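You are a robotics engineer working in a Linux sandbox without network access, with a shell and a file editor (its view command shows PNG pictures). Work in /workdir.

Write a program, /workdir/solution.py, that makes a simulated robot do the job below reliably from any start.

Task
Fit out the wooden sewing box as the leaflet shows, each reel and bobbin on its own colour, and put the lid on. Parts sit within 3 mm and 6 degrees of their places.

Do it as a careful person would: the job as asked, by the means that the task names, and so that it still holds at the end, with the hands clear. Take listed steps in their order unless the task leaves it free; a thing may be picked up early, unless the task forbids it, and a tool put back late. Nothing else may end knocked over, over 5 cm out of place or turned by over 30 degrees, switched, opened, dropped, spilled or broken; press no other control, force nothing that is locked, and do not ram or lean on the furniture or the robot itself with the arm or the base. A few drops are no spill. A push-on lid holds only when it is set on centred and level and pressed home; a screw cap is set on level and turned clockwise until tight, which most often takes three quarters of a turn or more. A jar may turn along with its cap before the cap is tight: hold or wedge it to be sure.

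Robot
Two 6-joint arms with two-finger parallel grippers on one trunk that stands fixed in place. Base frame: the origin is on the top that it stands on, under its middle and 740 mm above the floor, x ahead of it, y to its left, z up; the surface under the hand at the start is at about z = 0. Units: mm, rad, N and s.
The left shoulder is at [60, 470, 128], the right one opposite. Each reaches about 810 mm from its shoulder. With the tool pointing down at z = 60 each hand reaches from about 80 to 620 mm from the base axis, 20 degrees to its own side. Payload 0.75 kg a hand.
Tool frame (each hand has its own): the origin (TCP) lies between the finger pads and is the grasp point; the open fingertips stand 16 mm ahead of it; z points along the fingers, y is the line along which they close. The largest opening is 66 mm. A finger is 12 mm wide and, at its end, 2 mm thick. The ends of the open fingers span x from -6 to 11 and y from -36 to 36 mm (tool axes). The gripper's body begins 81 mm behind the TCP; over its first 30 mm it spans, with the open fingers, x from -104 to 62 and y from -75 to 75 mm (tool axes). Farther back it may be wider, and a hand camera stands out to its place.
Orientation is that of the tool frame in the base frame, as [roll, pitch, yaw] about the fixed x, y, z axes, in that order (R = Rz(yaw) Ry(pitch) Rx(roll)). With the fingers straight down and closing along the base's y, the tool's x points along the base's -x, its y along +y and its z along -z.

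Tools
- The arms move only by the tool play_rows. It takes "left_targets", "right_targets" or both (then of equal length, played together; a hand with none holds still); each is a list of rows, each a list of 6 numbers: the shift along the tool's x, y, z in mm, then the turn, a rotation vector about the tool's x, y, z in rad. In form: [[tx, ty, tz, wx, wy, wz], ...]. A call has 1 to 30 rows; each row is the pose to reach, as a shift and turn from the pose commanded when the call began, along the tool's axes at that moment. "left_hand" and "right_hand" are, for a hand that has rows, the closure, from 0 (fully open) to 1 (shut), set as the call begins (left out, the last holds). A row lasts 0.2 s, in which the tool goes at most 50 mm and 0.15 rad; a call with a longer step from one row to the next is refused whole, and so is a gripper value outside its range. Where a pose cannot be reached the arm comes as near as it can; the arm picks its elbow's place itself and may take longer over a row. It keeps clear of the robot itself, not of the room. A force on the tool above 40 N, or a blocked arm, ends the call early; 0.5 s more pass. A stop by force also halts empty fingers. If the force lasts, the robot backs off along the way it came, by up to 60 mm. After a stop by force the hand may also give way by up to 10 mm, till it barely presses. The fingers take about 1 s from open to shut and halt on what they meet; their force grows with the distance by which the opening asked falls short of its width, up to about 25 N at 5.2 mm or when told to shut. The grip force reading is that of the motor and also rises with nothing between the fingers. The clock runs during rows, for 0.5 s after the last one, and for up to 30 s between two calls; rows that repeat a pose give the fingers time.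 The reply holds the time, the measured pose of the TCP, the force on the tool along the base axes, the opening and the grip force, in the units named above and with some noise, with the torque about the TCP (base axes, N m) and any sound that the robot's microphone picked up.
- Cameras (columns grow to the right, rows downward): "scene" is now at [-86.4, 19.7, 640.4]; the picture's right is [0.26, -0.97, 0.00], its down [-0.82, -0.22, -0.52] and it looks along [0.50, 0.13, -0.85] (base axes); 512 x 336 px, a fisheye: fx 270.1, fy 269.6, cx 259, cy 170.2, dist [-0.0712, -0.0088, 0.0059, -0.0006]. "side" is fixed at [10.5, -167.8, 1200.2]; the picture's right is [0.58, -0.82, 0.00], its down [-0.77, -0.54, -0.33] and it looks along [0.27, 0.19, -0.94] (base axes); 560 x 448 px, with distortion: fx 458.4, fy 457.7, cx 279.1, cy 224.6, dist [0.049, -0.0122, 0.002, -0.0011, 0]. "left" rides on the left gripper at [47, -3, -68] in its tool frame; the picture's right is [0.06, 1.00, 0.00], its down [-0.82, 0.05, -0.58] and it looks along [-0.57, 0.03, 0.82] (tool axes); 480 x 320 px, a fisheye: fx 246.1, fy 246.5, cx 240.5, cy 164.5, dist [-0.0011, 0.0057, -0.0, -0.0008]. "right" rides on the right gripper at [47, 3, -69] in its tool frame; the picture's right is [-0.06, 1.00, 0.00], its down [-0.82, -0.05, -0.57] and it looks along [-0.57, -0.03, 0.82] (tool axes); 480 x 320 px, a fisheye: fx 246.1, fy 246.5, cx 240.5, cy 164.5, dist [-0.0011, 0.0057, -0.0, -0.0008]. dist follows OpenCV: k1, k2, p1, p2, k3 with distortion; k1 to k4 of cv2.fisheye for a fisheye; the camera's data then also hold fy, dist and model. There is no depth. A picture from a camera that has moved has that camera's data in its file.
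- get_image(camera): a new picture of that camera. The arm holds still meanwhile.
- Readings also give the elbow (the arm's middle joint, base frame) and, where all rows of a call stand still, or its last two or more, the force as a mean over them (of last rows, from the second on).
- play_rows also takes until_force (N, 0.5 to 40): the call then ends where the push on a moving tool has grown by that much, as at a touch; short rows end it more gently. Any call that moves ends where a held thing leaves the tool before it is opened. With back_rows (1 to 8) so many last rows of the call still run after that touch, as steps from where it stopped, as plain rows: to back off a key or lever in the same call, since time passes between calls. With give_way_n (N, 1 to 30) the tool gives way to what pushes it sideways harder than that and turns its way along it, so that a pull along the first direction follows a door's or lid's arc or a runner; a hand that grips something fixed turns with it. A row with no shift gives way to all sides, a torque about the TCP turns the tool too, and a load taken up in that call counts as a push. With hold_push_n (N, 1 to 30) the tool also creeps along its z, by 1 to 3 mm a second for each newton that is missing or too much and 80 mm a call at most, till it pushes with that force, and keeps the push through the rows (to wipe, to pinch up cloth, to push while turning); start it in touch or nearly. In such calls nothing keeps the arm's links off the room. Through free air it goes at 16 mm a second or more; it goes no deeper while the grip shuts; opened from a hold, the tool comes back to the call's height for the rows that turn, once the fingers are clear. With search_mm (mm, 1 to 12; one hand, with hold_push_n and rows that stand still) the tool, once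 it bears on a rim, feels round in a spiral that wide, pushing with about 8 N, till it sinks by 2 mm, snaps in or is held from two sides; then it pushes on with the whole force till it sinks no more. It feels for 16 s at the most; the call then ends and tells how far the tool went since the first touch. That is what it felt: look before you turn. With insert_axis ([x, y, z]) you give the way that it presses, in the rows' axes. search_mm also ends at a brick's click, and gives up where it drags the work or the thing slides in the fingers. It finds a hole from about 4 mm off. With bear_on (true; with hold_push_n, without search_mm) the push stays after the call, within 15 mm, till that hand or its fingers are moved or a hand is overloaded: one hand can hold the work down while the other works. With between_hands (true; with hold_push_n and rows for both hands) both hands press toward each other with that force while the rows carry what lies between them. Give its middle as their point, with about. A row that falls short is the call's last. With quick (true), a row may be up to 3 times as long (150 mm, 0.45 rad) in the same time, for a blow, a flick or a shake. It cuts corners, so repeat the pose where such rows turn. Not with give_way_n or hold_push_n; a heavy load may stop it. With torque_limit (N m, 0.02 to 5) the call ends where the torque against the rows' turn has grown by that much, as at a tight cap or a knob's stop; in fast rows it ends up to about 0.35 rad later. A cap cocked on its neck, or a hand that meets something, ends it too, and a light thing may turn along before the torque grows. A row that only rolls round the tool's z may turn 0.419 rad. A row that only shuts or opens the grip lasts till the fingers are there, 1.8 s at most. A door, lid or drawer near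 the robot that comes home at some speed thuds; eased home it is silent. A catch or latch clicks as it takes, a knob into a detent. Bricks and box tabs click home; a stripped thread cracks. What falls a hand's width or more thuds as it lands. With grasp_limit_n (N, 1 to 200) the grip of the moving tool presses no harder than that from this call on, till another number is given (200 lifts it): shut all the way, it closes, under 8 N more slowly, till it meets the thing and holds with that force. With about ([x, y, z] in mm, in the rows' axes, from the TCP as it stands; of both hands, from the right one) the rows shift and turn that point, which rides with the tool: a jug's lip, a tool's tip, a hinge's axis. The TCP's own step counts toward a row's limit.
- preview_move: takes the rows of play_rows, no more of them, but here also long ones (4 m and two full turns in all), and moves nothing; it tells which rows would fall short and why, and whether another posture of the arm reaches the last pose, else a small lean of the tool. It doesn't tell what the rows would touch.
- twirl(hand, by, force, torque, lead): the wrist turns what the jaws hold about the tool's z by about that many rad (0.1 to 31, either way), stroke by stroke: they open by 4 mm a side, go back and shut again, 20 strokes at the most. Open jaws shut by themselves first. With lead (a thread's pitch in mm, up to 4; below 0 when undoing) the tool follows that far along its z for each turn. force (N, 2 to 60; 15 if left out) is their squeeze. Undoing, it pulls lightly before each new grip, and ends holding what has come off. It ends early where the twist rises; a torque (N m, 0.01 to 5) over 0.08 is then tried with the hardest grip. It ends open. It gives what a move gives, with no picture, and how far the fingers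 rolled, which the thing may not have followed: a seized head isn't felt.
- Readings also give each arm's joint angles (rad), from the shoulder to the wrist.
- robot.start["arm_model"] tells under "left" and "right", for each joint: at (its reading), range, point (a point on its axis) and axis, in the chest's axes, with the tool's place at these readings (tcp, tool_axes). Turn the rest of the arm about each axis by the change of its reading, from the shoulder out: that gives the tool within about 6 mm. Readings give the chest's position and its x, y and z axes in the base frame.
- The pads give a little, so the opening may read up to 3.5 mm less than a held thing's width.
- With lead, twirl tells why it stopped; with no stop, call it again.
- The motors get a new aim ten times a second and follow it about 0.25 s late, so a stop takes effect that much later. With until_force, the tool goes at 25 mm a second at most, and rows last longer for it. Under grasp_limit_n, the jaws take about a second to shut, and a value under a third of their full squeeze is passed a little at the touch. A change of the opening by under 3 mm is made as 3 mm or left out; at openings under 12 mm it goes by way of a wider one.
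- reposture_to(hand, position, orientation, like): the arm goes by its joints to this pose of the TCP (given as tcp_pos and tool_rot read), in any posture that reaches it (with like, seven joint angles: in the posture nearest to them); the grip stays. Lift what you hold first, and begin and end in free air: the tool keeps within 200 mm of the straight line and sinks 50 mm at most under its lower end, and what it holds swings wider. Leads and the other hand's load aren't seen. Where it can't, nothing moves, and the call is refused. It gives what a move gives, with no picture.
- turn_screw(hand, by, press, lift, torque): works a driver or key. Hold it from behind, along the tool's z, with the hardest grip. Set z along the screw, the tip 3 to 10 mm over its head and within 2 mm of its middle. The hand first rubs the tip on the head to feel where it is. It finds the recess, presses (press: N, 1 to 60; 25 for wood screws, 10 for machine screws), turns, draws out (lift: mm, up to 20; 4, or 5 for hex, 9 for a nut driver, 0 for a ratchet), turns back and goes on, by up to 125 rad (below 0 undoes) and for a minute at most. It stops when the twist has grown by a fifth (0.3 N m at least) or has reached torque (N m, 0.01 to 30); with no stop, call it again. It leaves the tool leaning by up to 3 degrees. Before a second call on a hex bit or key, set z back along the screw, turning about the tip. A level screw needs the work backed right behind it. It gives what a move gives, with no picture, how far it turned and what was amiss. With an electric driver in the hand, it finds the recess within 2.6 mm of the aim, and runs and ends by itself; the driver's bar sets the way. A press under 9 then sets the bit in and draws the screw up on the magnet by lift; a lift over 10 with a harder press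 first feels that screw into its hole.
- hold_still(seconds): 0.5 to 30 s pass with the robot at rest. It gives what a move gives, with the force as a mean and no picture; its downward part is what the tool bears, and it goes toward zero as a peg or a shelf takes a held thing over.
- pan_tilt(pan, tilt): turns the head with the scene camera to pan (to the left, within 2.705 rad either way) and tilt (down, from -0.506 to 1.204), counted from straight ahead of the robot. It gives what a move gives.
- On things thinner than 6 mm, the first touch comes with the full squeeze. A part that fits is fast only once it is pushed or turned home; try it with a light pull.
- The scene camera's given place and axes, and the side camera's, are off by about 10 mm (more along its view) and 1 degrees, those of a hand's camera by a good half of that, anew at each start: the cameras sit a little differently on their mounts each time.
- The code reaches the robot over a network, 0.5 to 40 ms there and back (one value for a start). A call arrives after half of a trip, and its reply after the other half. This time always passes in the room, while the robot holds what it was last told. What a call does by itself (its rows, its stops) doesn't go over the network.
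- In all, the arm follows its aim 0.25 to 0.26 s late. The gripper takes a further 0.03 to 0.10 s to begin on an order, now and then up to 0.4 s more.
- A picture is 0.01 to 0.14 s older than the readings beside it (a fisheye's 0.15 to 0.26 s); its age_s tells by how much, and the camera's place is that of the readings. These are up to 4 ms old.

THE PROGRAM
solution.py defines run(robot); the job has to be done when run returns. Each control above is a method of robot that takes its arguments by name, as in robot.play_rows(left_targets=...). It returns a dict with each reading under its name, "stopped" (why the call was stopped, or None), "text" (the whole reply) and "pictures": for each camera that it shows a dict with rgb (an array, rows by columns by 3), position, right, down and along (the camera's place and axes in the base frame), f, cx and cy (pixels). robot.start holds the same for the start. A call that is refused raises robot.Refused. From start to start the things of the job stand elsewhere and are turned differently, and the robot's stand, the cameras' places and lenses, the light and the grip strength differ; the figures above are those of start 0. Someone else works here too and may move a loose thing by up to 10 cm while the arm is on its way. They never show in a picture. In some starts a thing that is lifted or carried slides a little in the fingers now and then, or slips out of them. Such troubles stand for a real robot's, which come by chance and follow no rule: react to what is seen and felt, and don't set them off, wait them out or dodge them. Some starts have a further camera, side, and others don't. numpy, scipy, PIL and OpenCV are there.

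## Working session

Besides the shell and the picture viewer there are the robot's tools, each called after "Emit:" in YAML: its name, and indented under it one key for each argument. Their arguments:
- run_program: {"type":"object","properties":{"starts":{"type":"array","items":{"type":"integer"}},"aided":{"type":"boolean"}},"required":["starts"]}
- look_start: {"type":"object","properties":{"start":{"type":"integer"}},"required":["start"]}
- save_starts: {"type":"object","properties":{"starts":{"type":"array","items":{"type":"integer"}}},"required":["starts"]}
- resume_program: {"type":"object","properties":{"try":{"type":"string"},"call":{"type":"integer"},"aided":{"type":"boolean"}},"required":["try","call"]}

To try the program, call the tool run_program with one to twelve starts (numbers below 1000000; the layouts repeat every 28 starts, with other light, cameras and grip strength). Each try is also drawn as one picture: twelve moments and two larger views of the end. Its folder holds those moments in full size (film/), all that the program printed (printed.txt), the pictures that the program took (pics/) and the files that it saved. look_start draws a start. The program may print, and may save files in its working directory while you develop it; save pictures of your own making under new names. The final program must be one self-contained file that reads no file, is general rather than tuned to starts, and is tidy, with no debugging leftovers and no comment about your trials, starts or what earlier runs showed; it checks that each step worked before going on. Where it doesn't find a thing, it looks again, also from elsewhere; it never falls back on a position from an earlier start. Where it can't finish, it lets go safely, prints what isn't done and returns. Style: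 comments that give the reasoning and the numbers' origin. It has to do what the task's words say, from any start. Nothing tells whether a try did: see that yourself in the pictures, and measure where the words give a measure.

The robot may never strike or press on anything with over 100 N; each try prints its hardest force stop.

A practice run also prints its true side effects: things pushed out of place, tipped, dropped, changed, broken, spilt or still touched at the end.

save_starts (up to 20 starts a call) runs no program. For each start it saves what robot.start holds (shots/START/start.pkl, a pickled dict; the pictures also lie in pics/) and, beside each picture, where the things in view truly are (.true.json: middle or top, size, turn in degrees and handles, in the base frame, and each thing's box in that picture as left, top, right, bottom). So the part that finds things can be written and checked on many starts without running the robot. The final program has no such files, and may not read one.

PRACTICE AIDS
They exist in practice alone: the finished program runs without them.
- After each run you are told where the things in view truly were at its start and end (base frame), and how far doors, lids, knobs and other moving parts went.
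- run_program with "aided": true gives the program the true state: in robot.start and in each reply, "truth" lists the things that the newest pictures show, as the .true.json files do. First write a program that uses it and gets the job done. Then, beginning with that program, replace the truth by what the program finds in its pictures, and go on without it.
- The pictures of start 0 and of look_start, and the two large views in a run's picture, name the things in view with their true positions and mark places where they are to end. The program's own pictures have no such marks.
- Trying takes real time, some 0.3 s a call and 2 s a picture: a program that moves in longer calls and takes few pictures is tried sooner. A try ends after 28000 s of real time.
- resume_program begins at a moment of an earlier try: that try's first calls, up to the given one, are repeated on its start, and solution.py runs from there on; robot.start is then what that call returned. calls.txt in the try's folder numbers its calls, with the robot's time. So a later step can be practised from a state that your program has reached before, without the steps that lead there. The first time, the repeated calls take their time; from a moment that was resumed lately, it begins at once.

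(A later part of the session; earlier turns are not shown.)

View /workdir/tmp/o.png

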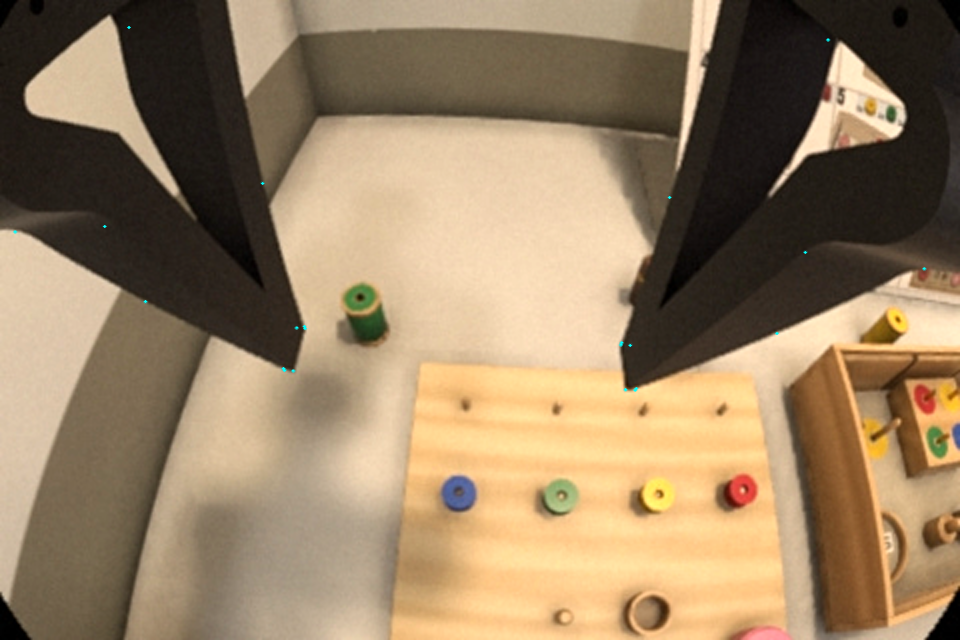

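```bash
cd /workdir; wc -l src/*.py; cat src/a_geom.py src/d_chain.py
```

```text
   148 src/a_geom.py
   171 src/b_shape.py
   149 src/c_fit.py
    60 src/d_chain.py
   200 src/e_things.py
   268 src/f_arm.py
    41 src/g_box.py
   181 src/g_match.py
   109 src/h_room.py
   230 src/i_plan.py
   234 src/j_worker.py
   461 src/k_find.py
   446 src/l_job.py
  2698 total
import contextlib
import copy
import itertools

import cv2
import numpy as np
from scipy.optimize import least_squares
from scipy.spatial.transform import Rotation

# ----------------------------------------------------------------------------------------------
# Poses (4 x 4 matrices, mm and rad) and cameras
# ----------------------------------------------------------------------------------------------
UP = np.array([0.0, 0.0, 1.0])
DEG = np.pi / 180
norm = np.linalg.norm


def unit(v):
    return v / np.maximum(norm(v, axis=-1, keepdims=True), 1e-12)


def wrap(angle, period=2 * np.pi):
    return (angle + period / 2) % period - period / 2


def rot(w):
    return cv2.Rodrigues(np.array(w, float))[0]


def rotvec(R):
    return Rotation.from_matrix(R[:3, :3]).as_rotvec()


def pose(p=(0, 0, 0), R=None):
    T = np.eye(4)
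    T[:3, 3] = p
    if R is not None:
        T[:3, :3] = R
    return T


def flat_pose(x, y, z=0.0, yaw=0.0):
    return pose((x, y, z), rot((0, 0, yaw)))


def inv(T):
    return pose(-T[:3, :3].T @ T[:3, 3], T[:3, :3].T)


def apply(T, P):
    return np.asarray(P, float) @ T[:3, :3].T + T[:3, 3]


def placed(poses, P):
    """Points at each of many poses (poses x points x 3)."""
    return np.moveaxis(poses[:, :3, :3] @ P.T + poses[:, :3, 3:], 1, 2)


def step(T, d):
    """T shifted by d[:3] and turned by d[3:] about its own origin, along the outer axes."""
    return pose(T[:3, 3] + d[:3], rot(d[3:]) @ T[:3, :3])


def gap(A, B):
    """The d for which step(B, d) is A."""
    return np.r_[A[:3, 3] - B[:3, 3], rotvec(A[:3, :3] @ B[:3, :3].T)]


def shifted(T, v):
    return pose(T[:3, 3] + v, T[:3, :3])


def raised(T, dz):
    return shifted(T, UP * dz)


def heading(T):
    return np.arctan2(T[1, 0], T[0, 0])


def lean(T):
    return np.arccos(np.clip(T[2, 2], -1, 1))


def skew(v):
    return np.array([[0, -v[2], v[1]], [v[2], 0, -v[0]], [-v[1], v[0], 0]])


class View:
    """One picture of a fisheye camera, with the best knowledge T of where the camera was."""

    def __init__(self, picture):
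        self.rgb = np.asarray(picture["rgb"])
        self.h, self.w = self.rgb.shape[:2]
        self.focal = np.array([picture["f"], picture["fy"]], float)
        self.f = self.focal[0]
        self.centre = np.array([picture["cx"], picture["cy"]], float)
        self.dist = np.array(picture["dist"], float)
        u, _, vt = np.linalg.svd(np.stack([picture[k] for k in ("right", "down", "along")], 1))
        self.T = pose(picture["position"], u @ vt)
        self.box_seen, self.sharp, self.from_the_side = None, None, False
        self.smooth = cv2.GaussianBlur(self.rgb.astype(np.float32), (0, 0), 0.6)
        # The lens's image circle ends about 1.1 rad off the axis.
        rows, cols = np.mgrid[:self.h, :self.w]
        self.free = np.hypot(cols - self.centre[0], rows - self.centre[1]) < 1.07 * self.bend(1.07) * self.f

    def bend(self, angle):
        a2, k = angle * angle, self.dist
        return 1 + a2 * (k[0] + a2 * (k[1] + a2 * (k[2] + a2 * k[3])))

    def pixels(self, Q):
        """Pixels of points given in the camera's own axes."""
        r = np.maximum(np.hypot(Q[..., 0], Q[..., 1]), 1e-9)
        angle = np.minimum(np.arctan2(r, Q[..., 2]), 1.5)
        return Q[..., :2] * (angle * self.bend(angle) / r)[..., None] * self.focal + self.centre

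    def project(self, P):
        return self.pixels(apply(inv(self.T), P))

    def rays(self, uv):
        """Unit rays of pixels, in the camera's own axes."""
        xy = (np.asarray(uv, float) - self.centre) / self.focal
        r = np.maximum(norm(xy, axis=-1), 1e-9)
        angle = r
        for _ in range(6):
            angle = r / self.bend(angle)
        return np.concatenate([xy * (np.sin(angle) / r)[..., None], np.cos(angle)[..., None]], -1)

    def on_level(self, uv, z):
        """Where the rays of pixels meet the level z."""
        d = self.rays(uv) @ self.T[:3, :3].T
        return self.T[:3, 3] + d * ((z - self.T[2, 3]) / np.minimum(d[..., 2:], -1e-3))

    def sees(self, uv, margin=2):
        """Which pixels lie in the picture and are not hidden by the robot."""
        col, row = np.round(uv[..., 0]).astype(int), np.round(uv[..., 1]).astype(int)
        inside = (col >= margin) & (col < self.w - margin) & (row >= margin) & (row < self.h - margin)
        return inside & self.free[np.clip(row, 0, self.h - 1), np.clip(col, 0, self.w - 1)]

    def sample(self, uv, image=None):
        """Values of the picture at pixels (an array of at most 32000 x 32000 x 2)."""
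        image = self.smooth if image is None else image
        uv = uv.astype(np.float32)
        if uv.ndim == 2:
            return self.sample(uv[None], image)[0]
        return cv2.remap(image, uv[..., 0], uv[..., 1], cv2.INTER_LINEAR, borderMode=cv2.BORDER_REPLICATE)


# ----------------------------------------------------------------------------------------------
# The arms' geometry (from robot.start["arm_model"] and the task's figures)
# ----------------------------------------------------------------------------------------------
SHOULDER = {"left": np.array([60.0, 470.0, 128.0]), "right": np.array([60.0, -470.0, 128.0])}
ELBOW_OUT, UPPER_ARM, FOREARM, HAND = 59.5, 300.0, 300.0, 199.8
# Of the seven readings the third is idle, and the left arm counts its turns about z the other way.
JOINTS = [0, 1, 3, 4, 5, 6]
SENSE = {"left": np.array([-1, 1, 1, -1, 1, -1]), "right": np.ones(6)}
# The joints' ranges, less a margin for the lead that the aim needs. Past 1.34 rad toward the
# middle the robot holds its waist back for its own safety; the elbow and the wrist stay bent.
RANGE = {"left": np.array([[-1.32, -1.73, 0.36, -2.97, 0.2, -2.97], [1.2, 1.14, 3.0, 2.97, 2.14, 2.97]]),
         "right": np.array([[-1.2, -1.73, 0.36, -2.97, 0.2, -2.97], [1.32, 1.14, 3.0, 2.97, 2.14, 2.97]])}
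CAMERA = {"left": pose((47, -3, -68.85), rot((-0.4903, -0.4616, 1.4586))),
          "right": pose((47, 2.9, -68.5), rot((-0.4689, -0.4979, 1.5734)))}


def chain(side, q):
    """The tool's pose, and a point on each joint's axis with that axis."""
    R, p, points, axes = np.eye(3), SHOULDER[side], [], []
    links = ((0, 0, 0), (ELBOW_OUT, 0, UPPER_ARM), (0, 0, FOREARM), (0, 0, 0), (0, 0, 0), (0, 0, HAND))
    for angle, k, link in zip(q, (2, 1, 1, 2, 1, 2), links):
        points.append(p)
        axes.append(R[:, k])
        R = R @ rot(np.eye(3)[k] * angle)
        p = p + R @ link
    return pose(p, R), np.array(points), np.array(axes)


def jacobian(side, q, point):
    """How a point that rides with the tool shifts, and the tool turns, with each joint."""
    _, points, axes = chain(side, q)
    return np.c_[np.cross(axes, point - points), axes].T


def joints_for(side, T):
    """The elbow-up joint angles for one or many tool poses; NaN where the wrist is out of reach."""
    wrist = T[..., :3, 3] - HAND * T[..., :3, 2] - SHOULDER[side]
    out, high, upper = np.hypot(wrist[..., 0], wrist[..., 1]), wrist[..., 2], np.hypot(ELBOW_OUT, UPPER_ARM)
    cos = (out ** 2 + high ** 2 - upper ** 2 - FOREARM ** 2) / (2 * upper * FOREARM)
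    bend, crook = np.arccos(np.where(np.abs(cos) < 1, cos, np.nan)), np.arctan2(ELBOW_OUT, UPPER_ARM)
    waist = np.arctan2(wrist[..., 1], wrist[..., 0])
    shoulder = np.arctan2(out, high) - np.arctan2(FOREARM * np.sin(bend), upper + FOREARM * np.cos(bend)) - crook
    c, s = np.cos(waist)[..., None], np.sin(waist)[..., None]
    x, y, z = c * T[..., 0, :3] + s * T[..., 1, :3], c * T[..., 1, :3] - s * T[..., 0, :3], T[..., 2, :3]
    c, s = np.cos(shoulder + bend + crook)[..., None], np.sin(shoulder + bend + crook)[..., None]
    x, z = c * x - s * z, s * x + c * z
    return np.stack([waist, shoulder, bend + crook, np.arctan2(y[..., 2], x[..., 2]),
                     np.arccos(np.clip(z[..., 2], -1, 1)), np.arctan2(z[..., 1], -z[..., 0])], -1)


def slack(side, q):
    """How far the joints are from the nearest end of a range; below zero where they are past it."""
    return np.nan_to_num(np.minimum(q - RANGE[side][0], RANGE[side][1] - q).min(-1), nan=-1.0)


def pointing(yaw=0.0, tilt=0.0):
    """The tool's axes: the hand camera looks toward yaw, and the fingers swing that way by tilt."""
    return rot((0, 0, yaw)) @ rot((0, np.pi - tilt, 0))
```

```bash
cd /workdir; cat src/f_arm.py; cat tmp/t7.py; cat tmp/lv.py
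```

```text
# ----------------------------------------------------------------------------------------------
# Calibration: where the hands truly are
# ----------------------------------------------------------------------------------------------
class Rig:
    """A Kalman filter over what the readings don't tell, fed by pictures of the fingers and the box.

    For each arm: six joint offsets, the error of the camera's mount, a shift of the base; then the
    box's x, y and heading. The first spreads are those that the task gives for these errors."""
    FIRST = {"left": 0, "right": 15}

    def __init__(self):
        arm = [0.015] * 3 + [0.035] * 3 + [4.0] * 3 + [0.008] * 3 + [1.5] * 3
        self.x, self.P = np.zeros(33), np.diag(np.square(arm + arm + [1.0, 1.0, 1.0]))

    def share_of(self, side, x=None):
        return (self.x if x is None else x)[self.FIRST[side]:][:15]

    def tool(self, side, q, x=None):
        x = self.share_of(side, x)
        return shifted(chain(side, q + x[:6])[0], x[12:])

    def joints(self, side, T):
        """The readings at which the tool is truly at T (one pose or many)."""
        x, T = self.share_of(side), T.copy()
        T[..., :3, 3] -= x[12:]
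        return joints_for(side, T) - x[:6]

    def mount(self, side, x=None):
        x = self.share_of(side, x)
        return CAMERA[side] @ pose(x[6:9], rot(x[9:12]))

    def camera(self, side, q, x=None):
        return self.tool(side, q, x) @ self.mount(side, x)

    def box(self, x=None):
        x = self.x if x is None else x
        return flat_pose(x[30], x[31], 0, x[32])

    def put_box(self, T, spread):
        self.x[30:], self.P[30:], self.P[:, 30:] = (*T[:2, 3], heading(T)), 0, 0
        self.loosen_box(spread)

    def loosen_box(self, spread):
        """The box may have slid by this many mm, at its middle or at its ends."""
        self.P[30:, 30:] += np.diag(np.square([spread, spread, spread / 140]))

    def slope(self, misfit, x):
        base = misfit(x)
        return base, np.stack([(misfit(x + d) - base) / 1e-5 for d in np.eye(33) * 1e-5], 1)

    def surprise(self, misfit, noise):
        r, J = self.slope(misfit, self.x)
        return r @ np.linalg.solve(J @ self.P @ J.T + noise, r)

    def learn(self, misfit, noise):
        """Take in that misfit(x) is zero within the covariance noise."""
        x = self.x
        for _ in range(2):
            r, J = self.slope(misfit, x)
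            gain = self.P @ J.T @ np.linalg.inv(J @ self.P @ J.T + noise)
            x = self.x - gain @ (r + J @ (self.x - x))
        keep = np.eye(33) - gain @ J
        self.x, self.P = x, keep @ self.P @ keep.T + gain @ noise @ gain.T


# ----------------------------------------------------------------------------------------------
# One arm
# ----------------------------------------------------------------------------------------------
FULL_OPENING = 66.0
# A finger's corners in the tool's axes, y counted outward from its pad: the blade, then the knuckle.
BLADE = np.array([(8.5, 0, 16.5), (-1.7, 0, 16.5), (8.5, 2, 16.5), (-1.7, 2, 16.5),
                  (-26, 6.8, -50), (19, 5.5, -36), (19, 25.5, -36), (-24, 28, -45)])
KNUCKLE = np.array([(x, y, z) for x, z in ((17, -31), (23, -38), (25, -48), (19, -70), (-26, -70), (-26, -50))
                    for y in (6, 30)])


class Trouble(Exception):
    """A step did not go as planned."""


class Arm:
    def __init__(self, robot, rig, side):
        self.robot, self.rig, self.side = robot, rig, side
        self.tweak, self.mate, self.plan = np.eye(4), None, None
        # What the hand holds, and that thing's pose in the tool's axes: now, and as first measured.
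        self.held, self.hold, self.first_hold = None, np.eye(4), np.eye(4)
        self.read(robot.start)
        self.aim = self.q.copy()
        self.way, self.rested, self.synced = np.zeros(6), 3, False

    def read(self, reply):
        """The joints' own readings come in steps of 1.5 mrad; the tool's pose tells their angles more finely."""
        side = self.side
        coarse = np.array(reply[side + "_joint angles"])[JOINTS] * SENSE[side]
        R = Rotation.from_euler("xyz", reply[side + "_tool_rot"]).as_matrix()
        fine = joints_for(side, pose(reply[side + "_tcp_pos"], R))
        self.q = fine if norm(fine - coarse) < 0.03 else coarse
        self.width, self.force = reply[side + "_grip_width"], np.array(reply[side + "_force"])

    @property
    def tool(self):
        return self.tweak @ self.rig.tool(self.side, self.q)

    def joints(self, T):
        return self.rig.joints(self.side, inv(self.tweak) @ T)

    def lag(self, q, way):
        """How far the joints stay off their aim after moving forward (way 1) or back (way -1)."""
        # In mrad, from the readings. The shoulder's sag and friction grow as the elbow swings out.
        out = ELBOW_OUT * np.cos(q[1]) + UPPER_ARM * np.sin(q[1])
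        middle = np.array([0.5, 14 + 0.05 * out, 6.5, 0, 0.5, 0.5])
        half = np.array([2.4, 15.5 + 0.019 * out, 7.3, 2.6, 4.2, 2.6])
        return (middle - half * way) / 1000

    def sync(self):
        """Give the arm an aim outright: rows count from the last aim, which a stop leaves unknown.

        If the robot refuses, where the arm stands is taken for its aim till after the next move."""
        self.aim = self.q - self.lag(self.q, 0)
        T = chain(self.side, self.aim)[0]
        try:
            self.read(self.robot.reposture_to(
                hand=self.side, position=T[:3, 3].tolist(),
                orientation=Rotation.from_matrix(T[:3, :3]).as_euler("xyz").tolist(),
                like=np.insert(self.aim * SENSE[self.side], 2, 0).tolist()))
            self.synced = True
        except self.robot.Refused:
            self.synced = False

    def play(self, aims, **options):
        """Aim the joints at each of these angles in turn, a row each."""
        # Twenty rows of 0.14 rad keep a call's turn under the half turn that a rotation vector can tell.
        for i in range(0, len(aims), 20):
            part, back = aims[i:i + 20], inv(chain(self.side, self.aim)[0])
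            rows = [gap(back @ chain(self.side, q)[0], np.eye(4)).tolist() for q in part]
            try:
                reply = self.robot.play_rows(**{self.side + "_targets": rows}, **options)
            except self.robot.Refused as refusal:
                raise Trouble(str(refusal))
            self.read(reply)
            self.mate.read(reply)
            # A picture is up to 0.26 s old and the arm 0.25 s late: three still rows make up for that.
            same = [np.array_equal(q, part[-1]) for q in [self.aim, *part]]
            self.aim, self.rested = part[-1], sum(same) - 1 + (self.rested if all(same) else 0)
            if reply["stopped"] or "out of reach" in reply["text"]:
                self.sync()
                self.mate.sync()
                raise Trouble(reply["stopped"] or "the arm was held back")
        if not self.synced:
            self.sync()

    def follow(self, path, speed, rest=0, bias=0.0, **options):
        """Go through closely spaced joint angles, at most speed mm a row, leading each joint by its lag."""
        path = np.array(path)
        if not np.isfinite(path).all():
            raise Trouble("the pose is out of reach")
        poses = [chain(self.side, q)[0] for q in path]
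        steps = np.array([gap(b, a) for a, b in zip(poses, poses[1:])])
        cost = np.r_[0, np.cumsum(np.maximum(norm(steps[:, :3], axis=1) / speed, norm(steps[:, 3:], axis=1) / 0.12))]
        at = np.linspace(0, cost[-1], int(cost[-1]) + 2)
        path = np.stack([np.interp(at, cost, path[:, j]) for j in range(6)], 1)
        aims = [self.aim]
        for before, q in zip(path, path[1:]):
            moves = np.abs(q - before) > 3e-4
            self.way = np.where(moves, np.sign(q - before), self.way)
            aim = q - self.lag(q, self.way) - bias
            d = gap(chain(self.side, aim)[0], chain(self.side, aims[-1])[0])
            n = int(max(norm(d[:3]) / 46, norm(d[3:]) / 0.14)) + 1
            aims += list(np.linspace(aims[-1], aim, n + 1)[1:])
        self.play(aims[1:] + aims[-1:] * rest, **options)

    def line(self, T, speed=30, rest=0, **options):
        """Go straight to T. What the joints now lag by more than expected, they are taken to keep."""
        here = self.tool
        d = gap(T, here)
        n = int(max(norm(d[:3]) / 10, norm(d[3:]) / 0.05)) + 2
        path = self.joints(np.array([step(here, d * k) for k in np.linspace(0, 1, n)]))
        bias = np.clip(self.q - self.aim - self.lag(self.q, self.way), -0.004, 0.004)
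        self.follow(path, speed, rest, bias / 2, **options)

    def come_down(self, T, way=UP):
        """Go to T by way of 7 mm above it: that takes up the joints' friction as creeping down will need it."""
        self.line(shifted(T, 7 * way), 20)
        self.line(T, 8, 3)

    def creep(self, frame, goal, stride=1.0, sway=0.0):
        """Lower a frame that rides with the tool onto goal, steering by the readings after each stride.

        With sway it circles that many mm off its line, to find an opening that it bears on.
        Returns False if it is held up by 6 mm, which comes to a push of some 10 N."""
        top = (self.tool @ frame)[2, 3] - goal[2, 3]
        wanted, count = raised(goal, top), int(max(top, 0) / stride) + 1
        for k in range(1, count + 1):
            here, before = self.tool @ frame, wanted
            miss = gap(before, here)
            if miss[2] < -6:
                return False
            wanted = shifted(goal, (sway * np.cos(0.9 * k), sway * np.sin(0.9 * k), top * (1 - k / count)))
            # Each new aim comes with a random error of 0.4 mm, so only part of a miss is made up for.
            d = self.joints(wanted @ inv(frame)) - self.joints(before @ inv(frame)) + np.linalg.solve(
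                jacobian(self.side, self.q, here[:3, 3]), miss * (0.4, 0.4, 0.2, 0.2, 0.2, 0.4))
            if not np.isfinite(d).all():
                raise Trouble("the pose is out of reach")
            # A joint that turns back has to take up its friction first; those that bear weight keep going one way.
            way = np.where(np.abs(d) > 3e-4, np.sign(d), self.way)
            d += (0.45, 0, 0, 0.45, 0, 0.45) * (self.lag(self.q, self.way) - self.lag(self.q, way))
            self.way = way
            self.play([self.aim + np.clip(d, -0.04, 0.04)])
        return True

    def reaches(self, T, straight=True):
        """Whether the robot lets the tool go straight to T, or get there at all: it keeps the arm off its own parts."""
        row = gap(inv(chain(self.side, self.aim)[0]) @ chain(self.side, self.joints(T))[0], np.eye(4))
        if not np.isfinite(row).all():
            return False
        text = self.robot.preview_move(**{self.side + "_targets": [row.tolist()]})["text"]
        return ("short by" if straight else "no clear posture") not in text

    def opened(self, width):
        """The argument that sets the fingers' opening in a move."""
        return {self.side + "_hand": float(np.clip(1 - width / FULL_OPENING, 0, 1))}

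    def grip(self, width):
        self.play([self.aim], **self.opened(width))

    def holds(self):
        """Whether the opening suits the planned grasp: it reads up to 3.5 mm less than what is held."""
        return max(self.plan.span - 5, 1.2) < self.width < self.plan.span + 2

    def fingers(self, points):
        """Points given for one finger, on both, in the tool's axes."""
        return [(points + (0, self.width / 2, 0)) * (1, k, 1) for k in (-1, 1)]

    def look(self):
        """A picture from the hand's camera, with the fingers masked out."""
        if self.rested < 3:
            self.play([self.aim] * (3 - self.rested))
        view = View(self.robot.get_image(camera=self.side)["pictures"][self.side])
        view.q, view.T = self.q, self.tweak @ self.rig.camera(self.side, self.q)
        hidden = np.zeros((view.h, view.w), np.uint8)
        for corners in self.fingers(BLADE) + self.fingers(KNUCKLE):
            P = (corners[:, None, None] + np.linspace(0, 1, 5)[:, None] * (corners - corners[:, None])[:, :, None])
            uv = view.pixels(apply(inv(self.rig.mount(self.side)), P.reshape(-1, 3)))
            cv2.fillConvexPoly(hidden, cv2.convexHull(np.round(uv).astype(np.int32)), 1)
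        view.lens, view.free = view.free, view.free & (cv2.dilate(hidden, np.ones((3, 3))) == 0)
        return view

    def learn_mount(self, view):
        """Find the camera's place on the hand from the two long edges of each finger's outline."""
        P, D, change = [], [], []
        for a, b, inward in (((-1.9, 0.05, 16), (-12.85, 3.1, -14), -1), ((8.4, 2.1, 16), (14.3, 15.5, -14), 1)):
            ends = self.fingers(np.array([a, b], float))
            for k, (a, b) in zip((-1, 1), ends):
                P.append(a + np.outer(np.linspace(0.05, 0.9, 25), b - a))
                D.append(np.tile(unit(b - a), (25, 1)))
                change.append(np.tile(k * inward * (tone(TABLE) - tone(BLACK)), (25, 1)))
        own = copy.copy(view)
        own.T, own.free = self.rig.mount(self.side), view.lens
        edges = Edges(own, np.vstack(P), np.vstack(D), np.vstack(change))
        begins = [edges.slid(pose(own.T[:3, 2] * depth), 27) for depth in (-8, 0, 8)]
        fit = max((Fit(lambda T: [edges], np.eye(4), information(5, 0.008), (10, 6, 4, 2), T) for T in begins),
                  key=lambda f: f.share)
        if fit.share > 0.8:
            seen = inv(own.T) @ fit.T
            self.rig.learn(lambda x: gap(self.rig.mount(self.side, x) @ seen, np.eye(4)),
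                           np.linalg.inv(fit.info + information(50, 0.1)) + np.linalg.inv(information(0.3, 0.001)))


exec(open('tmp/lv.py').read())
np.set_printoptions(precision=1,suppress=True)
L=load(sys.argv[1])['log'];side=sys.argv[2]
e=L[0 if side=='left' else 1];v=logview(e,np.zeros(33));a=v.arm;a.learn_mount(v);x=a.rig.share_of(side);print('mount',x[6:9],x[9:12]*1000)
im=big(np.clip(v.rgb*1.3,0,255).astype(np.uint8),2)
for c in a.fingers(BLADE)+a.fingers(np.array([(-1.9, 0.05, 16), (-12.85, 3.1, -14),(8.4, 2.1, 16), (14.3, 15.5, -14)])): dots(im,v.pixels(apply(inv(a.rig.mount(side)),c)),2)
save('tmp/o.png',im[::-1,::-1])
for i in range(2,13):
    x=L[i]['x'];s=Rig().share_of(side,x);print(i,L[i]['side'],s[:6]*1000,s[6:9],s[9:12]*1000,s[12:],x[30:32],'%.1f'%(x[32]*57.3),[(t['centre'],t['yaw']) for t in L[i]['truth'] if 'box' in t['name']])
from dev import *
def load(run):
    L=pickle.load(open(f'/workdir/runs/{run}/log.pkl','rb'));return L
def logview(e,x=None):
    rig=Rig();rig.x=e['x'] if x is None else x
    p=dict(e['pic'])
    if p['rgb'].ndim<3: p['rgb']=cv2.imdecode(p['rgb'],1)
    a=Arm.__new__(Arm);a.rig=rig;a.side=e['side'];a.tweak=e.get('tweak',np.eye(4));a.width=e['width'];a.q=e['q'];a.rested=3;a.robot=Fake({});a.robot.pics={a.side:p};v=a.look();v.rig=rig;v.arm=a;a.q=e['q'];return v
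def logroom(e):
    rig=Rig();rig.x=e['x'];room=Room(rig)
    for t,(n,T) in zip((room.rack,room.board,room.leaflet,*room.kit),e['things']): t.T=T
    return room
def crop(v,scene,p,h=56,s=3,sp=2,others=[]):
    im=overlay(v,scene,s,spacing=sp,others=others);uv=(v.project(np.array(p,float))+.5)*s
    return cv2.getRectSubPix(im,(2*h*s,2*h*s),tuple(map(float,uv)))[::-1,::-1]
```

```bash
cd /workdir; cat src/c_fit.py src/g_box.py src/j_worker.py
```

```text
# ----------------------------------------------------------------------------------------------
# Fitting a shape's edges to a picture
# ----------------------------------------------------------------------------------------------
# Brightness and two colour differences of log RGB. Shadows change only the first, so it counts less.
OPPONENT = np.array([[0.2, 0.2, 0.2], [0.9, -0.9, 0.0], [0.45, 0.45, -0.9]]).T


def tone(rgb):
    return np.log(np.asarray(rgb, np.float32) + 12) @ OPPONENT


class Edges:
    """Points P with tangents D on a thing's edges, and the change of tone expected across each.

    Across those marked either_way the change may also go the other way; where none is given, any clear
    change will do. That goes for all edges of a shiny thing, which mirrors what is round it."""

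    def __init__(self, view, P, D, change, either_way=False, shiny=False):
        self.view, self.P, self.D, self.change, self.shiny = view, P, D, change, shiny
        self.either_way, self.vague = np.zeros(len(P), bool) | either_way, ~change.any(1)

    def __len__(self):
        return len(self.P)

    def where(self, T):
        uv = self.view.project(apply(T, self.P))
        along = unit(self.view.project(apply(T, self.P + 0.1 * self.D)) - uv)
        return uv, along, along[:, ::-1] * (1, -1)

    def profiles(self, T, reach):
        """Every half pixel across each edge: how fast the picture changes, and how well that suits."""
        uv, along, across = self.where(T)
        s = np.arange(-reach - 1.0, reach + 1.1, 0.5)
        line = uv[:, None] + across[:, None] * s[None, :, None]
        rgb = sum(self.view.sample(line + k * along[:, None]) for k in (-1.0, 0.0, 1.0)) / 3
        slope = rgb[:, 2:] - rgb[:, :-2]
        change = (slope / (rgb[:, 1:-1] + 12)) @ OPPONENT
        likeness = (unit(change) * unit(self.change)[:, None]).sum(2)
        likeness[self.either_way] = np.abs(likeness[self.either_way])
        # The edge lies where the plain values change fastest; the logarithm's peak is off to the dark side.
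        strength = norm((slope / (rgb.mean(1, keepdims=True) + 12)) @ OPPONENT, axis=2)
        clear = np.minimum(1, norm(change, axis=2) / (0.1 * norm(self.change, axis=1) + 1e-6)[:, None])
        good = np.clip((likeness - 0.3) / 0.5, 0, 1) * clear
        good[self.vague] = np.clip(norm(change[self.vague], axis=2) / 0.04 - 0.4, 0, 1)
        if self.shiny:
            # Less the slope of its surroundings (2.5 px), a soft shadow leaves nothing.
            change = np.float32(change[..., 0])
            strength = np.abs(change - cv2.GaussianBlur(change, (0, 1), 5, sigmaY=0.01)) * 2
            good = np.clip(strength / 0.015 - 0.4, 0, 1)
        return s[1:-1], strength, good * self.view.sees(line[:, 1:-1])

    def measure(self, T, reach):
        """For each edge the normal of the plane through the camera in which it is seen, and a weight."""
        s, strength, good = self.profiles(T, reach)
        inner = strength[:, 1:-1]
        peak = (inner >= strength[:, :-2]) & (inner > strength[:, 2:])
        score = peak * good[:, 1:-1] * np.sqrt(inner) * np.exp(-0.5 * (s[1:-1] / reach) ** 2)
        k, i, found = score.argmax(1) + 1, np.arange(len(self)), score.max(1) > 0
        a, b, c = strength[i, k - 1], strength[i, k], strength[i, k + 1]
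        offset = s[k] + 0.25 * (a - c) / np.minimum(a - 2 * b + c, -1e-9) * found
        uv, along, across = self.where(T)
        uv = uv + across * offset[:, None]
        plane = unit(np.cross(self.view.rays(uv), self.view.rays(uv + along)))
        return plane @ self.view.T[:3, :3].T, found * good[i, k] ** 2

    def misfit(self, T, plane):
        """The edges' distances from their planes in pixels, and how a step of T changes them."""
        P = apply(T, self.P)
        ray = P - self.view.T[:3, 3]
        plane = plane * (self.view.f / norm(ray, axis=1))[:, None]
        return (plane * ray).sum(1), np.c_[plane, np.cross(P - T[:3, 3], plane)]

    def suits(self, T, reach, moves):
        """How well the edges suit the picture after each of many moves of their pixels (moves x edges x 2)."""
        s, strength, good = self.profiles(T, reach)
        good = cv2.GaussianBlur((good * np.minimum(strength / 0.1, 1)).astype(np.float32), (0, 1), 2.5, sigmaY=0.01)
        k = np.round((np.einsum("mei,ei->me", moves, self.where(T)[2]) - s[0]) * 2).astype(int)
        return good[np.arange(len(self)), np.clip(k, 0, len(s) - 1)].mean(1)

    def slid(self, T, reach, turns=(0.0,)):
        """T after the slide and turn across the picture, within reach pixels, that suits the edges best."""
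        uv, grid = self.where(T)[0], np.arange(-reach, reach + 0.1, 1.5, np.float32)
        slides, best = np.stack(np.meshgrid(grid, grid), -1).reshape(-1, 1, 2), (-1, None)
        for turn in turns:
            moves = slides + np.float32(turn * (uv - uv.mean(0))[:, ::-1] * (1, -1))
            score = self.suits(T, 1.5 * reach, moves)
            best = max(best, (score.max(), moves[score.argmax()]), key=lambda b: b[0])
        R = Rotation.align_vectors(self.view.rays(uv + best[1]), self.view.rays(uv))[0].as_matrix()
        return self.view.T @ pose(R=R) @ inv(self.view.T) @ T


def visible_edges(view, shape, T, others=(), spacing=2.5, whole=False):
    """The edges of a shape at T that the view should show clearly, with the others in the way.

    With whole, all of its outline counts, whatever lies behind it."""
    eye, to_camera = view.T[:3, 3], inv(view.T) @ T
    P, D = shape.edges(apply(inv(T), eye), spacing)
    Q = apply(to_camera, P)
    uv = view.pixels(Q)
    along = view.pixels(apply(to_camera, P + 0.1 * D)) - uv
    # An edge seen nearly end on (under 0.2 of its full size) has no clear direction.
    keep = view.sees(uv, 3) & (norm(along, axis=1) > 0.02 * view.f / norm(Q, axis=1))
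    P, D, Q, uv, across = P[keep], D[keep], Q[keep], uv[keep], unit(along[keep])[:, ::-1] * (1, -1)
    scene = [(shape, T), *others]
    keep = cast(scene, eye, unit(Q) @ view.T[:3, :3].T)[0] > norm(Q, axis=1) - 0.7
    P, D, uv, across = P[keep], D[keep], uv[keep], across[keep]
    sides = np.vstack([uv + k * across for k in (-1.6, -0.4, 0.4, 1.6)])
    _, colour, which = cast(scene, eye, view.rays(sides) @ view.T[:3, :3].T)
    colour, own = tone(colour).reshape(4, -1, 3), which.reshape(4, -1)[1:3] == 0
    change, outline = colour[2] - colour[1], own[0] != own[1]
    # Another edge within 1.6 px would pull this one aside; a change under 0.1 is lost in the grain.
    crowding = norm(colour[0] - colour[1], axis=1) + norm(colour[3] - colour[2], axis=1)
    keep = own.any(0) & (norm(change, axis=1) > 0.1) & (crowding < 0.6 * norm(change, axis=1))
    if whole or shape.shiny:
        keep, change[outline] = keep | outline, 0
    keep &= view.sees(uv + 3 * across) & view.sees(uv - 3 * across)
    return Edges(view, P[keep], D[keep], change[keep], outline[keep] & shape.dull, shape.shiny)


class Fit:
    """The pose T at which a thing's edges suit the pictures best.

    edges_at(T) lists the Edges in each picture, prior is the information (6 x 6) that the first
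    guess carries, and each reach is one round that seeks the edges within so many pixels.
    The result holds the pictures' own information, the number of edges and the share that was met."""

    def __init__(self, edges_at, guess, prior, reaches=(6, 3, 2), begin=None):
        self.T, self.info, self.count, self.share = guess if begin is None else begin, np.zeros((6, 6)), 0, 0.0
        for reach in reaches:
            seen = [(e, *e.measure(self.T, reach)) for e in edges_at(self.T) if len(e)]
            if not seen:
                self.info, self.count, self.share = np.zeros((6, 6)), 0, 0.0
                return
            good = np.concatenate([w for _, _, w in seen])
            for _ in range(5):
                r, J = (np.concatenate(a) for a in zip(*(e.misfit(self.T, plane) for e, plane, _ in seen)))
                # Cauchy weights. Neighbours share their errors, so each edge counts as good to 1 px only.
                w = good / (1 + (4 * r / reach) ** 2)
                self.info = J.T * w @ J
                pull = J.T @ (w * r) + prior @ gap(self.T, guess)
                self.T = step(self.T, -np.linalg.solve(self.info + prior, pull))
            self.count, self.share = len(r), np.mean((good > 0.3) & (np.abs(r) < 1))


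def information(shift, turn):
    """The information of a pose known to so many mm and rad (one number each, or one for each axis)."""
    return np.diag(1 / np.r_[np.ones(3) * shift, np.ones(3) * turn] ** 2)


def see_box(rig, arm, view, others=(), slide=0):
    """Fit the box to a hand camera's picture and calibrate by it. Returns the fit, or None if it isn't there."""
    view.T, guess = rig.camera(arm.side, view.q), rig.box()
    seen = inv(view.T) @ guess

    def misfit(x):
        return gap(rig.camera(arm.side, view.q, x) @ seen, rig.box(x))

    # What the calibration can't explain: 0.3 mm and 1 mrad at the camera.
    lever = np.eye(6)
    lever[:3, 3:] = -skew(guess[:3, 3] - view.T[:3, 3])
    play = lever @ np.linalg.inv(information(0.3, 0.001)) @ lever.T
    J = rig.slope(misfit, rig.x)[1]
    prior = np.linalg.inv(J @ rig.P @ J.T + play + np.linalg.inv(information((3, 3, 0.1), (1e-4, 1e-4, 0.02))))
    fit = Fit(lambda T: [visible_edges(view, BOX, T, others)], guess, prior, (4, 2))
    if slide or fit.count > 150 and fit.share < 0.62:
        # In a posture that the calibration hasn't met, the box may show some 15 px off.
        edges, turns = visible_edges(view, BOX, guess, others, 5), np.arange(-5, 6) * 0.015 if slide else (-0.015, 0, 0.015)
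        if len(edges) > 50:
            fit = max(fit, Fit(lambda T: [visible_edges(view, BOX, T, others)], guess, prior, (10, 6, 3, 2),
                               edges.slid(guess, slide or 16, turns)), key=lambda f: f.share)
    if fit.count < 150 or fit.share < 0.55:
        return None
    seen, noise = inv(view.T) @ fit.T, np.linalg.inv(fit.info + information(50, 0.2)) + play
    rig.loosen_box(0.1)
    fit.surprise = rig.surprise(misfit, noise)
    if fit.surprise > 25:
        rig.loosen_box(10)
    rig.learn(misfit, noise)
    view.box_seen = seen
    anchor(rig, arm, view)
    return fit


def anchor(rig, arm, view):
    """Near the box, the picture tells better where the hand is than the calibration does."""
    if view.box_seen is not None:
        view.T = rig.box() @ inv(view.box_seen)
        arm.tweak = view.T @ inv(rig.camera(arm.side, view.q))


# ----------------------------------------------------------------------------------------------
# Moving the hands about and measuring with their cameras
# ----------------------------------------------------------------------------------------------
PARK = {"left": pose((320, 420, 240), pointing()), "right": pose((320, -420, 240), pointing())}


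def camera_pose(target, azimuth, slant, distance):
    """The tool's pose for a look at target: toward azimuth, slant off the vertical, from that far.

    The camera looks 35 degrees off the fingers; the target comes 12 degrees off its axis, clear of them."""
    R = pointing(azimuth, slant - 23 * DEG)
    ray = np.array([np.cos(azimuth) * np.sin(slant), np.sin(azimuth) * np.sin(slant), -np.cos(slant)])
    return pose(target - ray * distance - R @ (47, 0, -68.5), R)


def bearing(side, point):
    return np.arctan2(point[1] - SHOULDER[side][1], point[0] - SHOULDER[side][0])


def spacing_for(shape):
    return 1.3 if getattr(shape, "round", False) else 2.5


def in_axes(R, info):
    """An information matrix for a thing's own axes R, along the room's axes."""
    R = np.kron(np.eye(2), R[:3, :3])
    return R @ info @ R.T


def between_pads(hold):
    """A divider's pose in the tool's axes, put square to the flat pads and midway between them."""
    x, y = unit(hold[:3, 0] * (1, 0, 1)), np.array([0, np.sign(hold[1, 1]), 0])
    return pose(hold[:3, 3] * (1, 0, 1), np.stack([x, y, np.cross(x, y)], 1))


class Worker:
    def __init__(self, robot):
        self.robot, self.rig = robot, Rig()
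        self.room = Room(self.rig)
        self.arms = {side: Arm(robot, self.rig, side) for side in SHOULDER}
        self.arms["left"].mate, self.arms["right"].mate = self.arms["right"], self.arms["left"]

    def figure(self, arm):
        return arm_figure(arm.side, arm.tool, arm.q, arm.width)

    def clearance(self, arm, T, q):
        """The least distance of the arm and its load from anything, for each pose T with joints q."""
        balls = hand_balls(arm.width)
        if arm.held:
            load = outline_balls(arm.held.shape)
            balls = np.vstack([balls, np.c_[apply(arm.hold, load[:, :3]), load[:, 3]]])
        # The other arm gets 17 mm more: its errors add to this one's, and its figure is rough.
        shape, place = self.figure(arm.mate)
        shape.solids = np.array(shape.solids) + (0, 0, 0, 0, 0, 17, 17)
        return self.room.hand_distances(arm.side, T, q, balls, [arm.held], [(shape, place)]).min(1)

    def arch(self, arm, start, end, margin, count):
        """A way between two sets of joint angles, arched as high as it takes to keep a margin; or None."""
        s = np.linspace(0, 1, 41)[:, None]
        low, high = np.minimum(RANGE[arm.side][0], start), np.maximum(RANGE[arm.side][1], start)
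        arches = [(0, 0), (0, 0.12), (0.12, 0.12), (0, 0.35), (0.06, 0), (0.25, -0.15), (0.25, 0.3), (0.5, -0.35), (0.55, 0)]
        for steep, (shoulder, elbow) in itertools.product((1.5, 6), arches[:count]):
            arch = np.minimum(1, steep * np.sin(np.pi * s)) * (0, -shoulder, -elbow, 0, shoulder + elbow, 0)
            path = np.clip(start + s * (end - start) + arch, low, high)
            tools = np.array([self.rig.tool(arm.side, q) for q in path])
            d = self.clearance(arm, tools, path)
            gone = np.r_[0, np.cumsum(norm(np.diff(tools[:, :3, 3], axis=0), axis=1))]
            # Where the way begins or ends closer than the margin, it only has to gain room from there.
            ramp = np.minimum(d[0] + gone / 10, d[-1] + (gone[-1] - gone) / 10) - 1
            if (d > np.minimum(margin, ramp)).all() and (count == len(arches) or d[-1] > margin):
                return path
        return None

    def route(self, arm, T):
        """The joints' way to T, or None. If need be the arm swings round in an upright posture, clear of the wall."""
        start, end = arm.q, self.rig.joints(arm.side, T)
        if not np.isfinite(end).all():
            return None
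        half, inward = (start + end) / 2, -0.5 * np.sign(SHOULDER[arm.side][1])
        detours = [[]] + [[np.array([waist, shoulder, elbow, 0, np.pi - shoulder - elbow, roll]) for waist, roll in stops]
                          for shoulder, elbow in ((-0.05, 1.55), (0.15, 1.25), (-0.25, 1.6), (0.1, 1.75))
                          for stops in ([half[[0, 5]]], [start[[0, 5]], end[[0, 5]]], [(inward, start[5]), (inward, end[5])])]
        # 8 mm to spare; or else 3, or as much as the arm has now.
        for margin in (8, min(3, self.clearance(arm, arm.tool[None], start[None])[0] - 1)):
            for stops in detours:
                path = start[None]
                for stop in [*stops, end]:
                    leg = self.arch(arm, path[-1], stop, margin, 9 if stop is end else 4)
                    if leg is None:
                        break
                    path = np.vstack([path, leg[1:]])
                else:
                    return path
        return None

    def travel(self, arm, T, rest=3, **options):
        path = self.route(arm, T)
        if path is None:
            raise Trouble("there is no clear way for the " + arm.side + " arm")
        arm.tweak = np.eye(4)
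        arm.follow(path, 42, rest, **options)
        self.carry(arm)

    def carry(self, arm):
        if arm.held:
            arm.held.T = arm.tool @ arm.hold

    def rise(self, arm, rest=0):
        """Lift the hand straight up, till it and its load are over the box's rim."""
        lowest = apply(arm.tool, PAD)[2] - 9
        if arm.held:
            lowest = min(lowest, apply(arm.tool @ arm.hold, outline_balls(arm.held.shape)[:, :3])[:, 2].min())
        lift = CARRY_LEVEL - lowest
        while lift > 3 and slack(arm.side, arm.joints(raised(arm.tool, lift))) < -0.02:
            lift -= 3
        if lift > 3:
            arm.line(raised(arm.tool, lift), 25, rest)
        self.carry(arm)

    def park(self, arm):
        if norm(arm.tool[:3, 3] - PARK[arm.side][:3, 3]) > 40:
            self.rise(arm)
            self.travel(arm, PARK[arm.side], 0)

    def go_and_look(self, arm, poses, slide=0):
        """A picture from the first of these tool poses that the arm can get to, or None."""
        self.rise(arm)
        poses = np.array(poses)
        q = self.rig.joints(arm.side, poses)
        ok = np.flatnonzero(slack(arm.side, q) > 0.04)
        for i in ok[self.clearance(arm, poses[ok], q[ok]) > 18][:4] if len(ok) else ():
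            try:
                self.travel(arm, poses[i], **arm.opened(FULL_OPENING))
                return self.look(arm, slide)
            except Trouble:
                continue
        return None

    def look(self, arm, slide=0):
        """A picture, placed by the box if enough of that is in it."""
        view = arm.look()
        self.carry(arm)
        view.others = [self.figure(arm.mate)]
        view.box_fit = see_box(self.rig, arm, view, self.room.scene([self.room.box]) + view.others, slide)
        return view

    def fit(self, thing, views, guess, prior, reaches, begin=None):
        """Fit a thing to pictures. Seen from the side, a held one has to do without a known backdrop."""
        others, shape = self.room.scene([thing]), thing.shape
        return Fit(lambda T: [visible_edges(v, shape, T, others + v.others, spacing_for(shape), v.from_the_side)
                              for v in views], guess, prior, reaches, begin)

    def swung(self, thing, view, tool, guess):
        """The guess for a held thing, after the swing and slide between the pads that suits a side view best."""
        others, pad, span = self.room.scene([thing]) + view.others, tool @ pose(PAD), np.linspace(-1, 1, 81)
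        for swings, along, up in ((24 * span, [0], 9 * span[::5]), (1.2 * span[::10], [0], 3 * span[::10]), ([0], 15 * span, [0])):
            edges = visible_edges(view, thing.shape, guess, others, 3 if len(up) > 1 else 1.5, True)
            if len(along) > 1:
                # Only the ends and the notches tell of a slide along the thing.
                across = np.abs(edges.D[:, 0]) < 0.5
                edges = Edges(view, edges.P[across], edges.D[across], edges.change[across])
            if len(edges) > 20:
                slips = np.array(list(itertools.product(swings, along, up)))
                poses = np.array([shifted(pad @ pose(R=rot((0, a * DEG, 0))) @ inv(pad) @ guess, guess[:3, :3] @ (x, 0, z))
                                  for a, x, z in slips])
                moves = view.project(placed(poses, edges.P))
                score = edges.suits(guess, 70, moves - edges.where(guess)[0]) - np.abs(slips) @ (0.002, 0.006, 0.006)
                guess = poses[score.argmax()]
        return guess

    def slid(self, thing, view, guess, reach):
        """The guess, slid across the picture by up to reach mm to where the thing's edges suit best."""
        edges = visible_edges(view, thing.shape, guess, self.room.scene([thing]) + view.others, spacing_for(thing.shape))
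        pixels = min(reach * view.f / norm(guess[:3, 3] - view.T[:3, 3]), 30)
        return edges.slid(guess, round(pixels)) if len(edges) > 10 else guess

    def refit(self, thing, views, spread):
        """Measure a thing at rest anew, within some spread (mm) of where it was.

        Returns whether it is there; None if the pictures don't tell."""
        tipped = 0.05 < lean(thing.T) < 1.4
        turn = (0.08, 0.08, 0.05) if tipped else (0.012, 0.012, 0.05) if lean(thing.T) < 1 else (0.04, 0.04, 0.15)
        prior = information((spread, spread, 2), turn)
        fits = [self.fit(thing, views, thing.T, prior, (4, 3, 2), begin)
                for begin in (thing.T, self.slid(thing, views[-1], thing.T, 1.5 * spread))]
        fit = max(fits, key=lambda f: f.share)
        note("refit", thing.name, fit.count, fit.share, gap(fit.T, thing.T)[:3])
        if fit.count < 15 or fit.share < 0.35:
            return False if fit.count > 40 and fit.share < 0.15 else None
        thing.T = fit.T
        return True

    def stands(self, thing, view):
        """Whether a view shows a large thing within some 8 mm of its place on the table."""
        prior = information((4, 4, 1), (0.005, 0.005, 0.04))
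        fits = [self.fit(thing, [view], thing.T, prior, (6, 4, 2), T) for T in (thing.T, self.slid(thing, view, thing.T, 8))]
        note("stands", [(fit.count, round(fit.share, 2)) for fit in fits])
        return any(fit.count < 30 or fit.share > 0.38 for fit in fits)

    def measure_load(self, arm, helper=None, fresh=False):
        """Look at what the hand holds. Returns the pictures; the helper's shows a long thing from the side."""
        thing, part, eyes = arm.held, arm.held.shape, [arm, helper] if helper else [arm]
        if not arm.holds():
            raise Trouble("the " + thing.name + " has slipped from the fingers")
        views = [self.look(eye) for eye in eyes]
        for eye, view in zip(eyes, views):
            anchor(self.rig, eye, view)
            view.from_the_side = eye is helper
        tool = views[0].T @ inv(self.rig.mount(arm.side))
        guess = tool @ (between_pads(arm.first_hold) if part.flat and arm.width < 10 else arm.first_hold)
        # The pads fix the thing along their y; along x and z, and about y, it can slip.
        close = information((1.5, 0.6, 1.5), (0.02, 0.02, 0.01)) if fresh else information((0.4, 0.3, 0.4), 0.006)
        loose = in_axes(tool, information((4, 0.6, 4), (0.03, 0.12, 0.01)))
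        if helper:
            guess = self.swung(thing, views[1], tool, guess)
            close = information((1.5, 0.4, 1.5), (0.006, 0.02, 0.006))
        fit = kept = self.fit(thing, views, guess, in_axes(tool, close), (4, 3, 2))
        # Chance may suit a few edges better elsewhere, so it takes a clear gain to believe in a slip.
        if kept.share < 0.62 and not helper:
            begins = [guess, self.slid(thing, views[0], guess, 8), raised(guess, -5)]
            begins += [tool @ pose(PAD, rot((0, a, 0))) @ pose(-PAD) @ arm.first_hold
                       for a in np.outer((1, 2, 3, 4.5, 6), (-0.06, 0.06)).ravel() if kept.share < 0.5]
            moved = max((self.fit(thing, views, guess, loose, (8, 5, 3, 2), T) for T in begins), key=lambda f: f.share)
            if moved.share > max(kept.share + 0.2, 0.55):
                fit = moved
        note("load", kept.count, kept.share, fit.share, gap(inv(tool) @ fit.T, arm.first_hold) * (1, 1, 1, 57, 57, 57), "w", arm.width)
        if fit.share > 0.25:
            arm.hold = inv(tool) @ fit.T
            if fresh or helper or fit is not kept:
                arm.first_hold = arm.hold
        self.carry(arm)
        return views
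```

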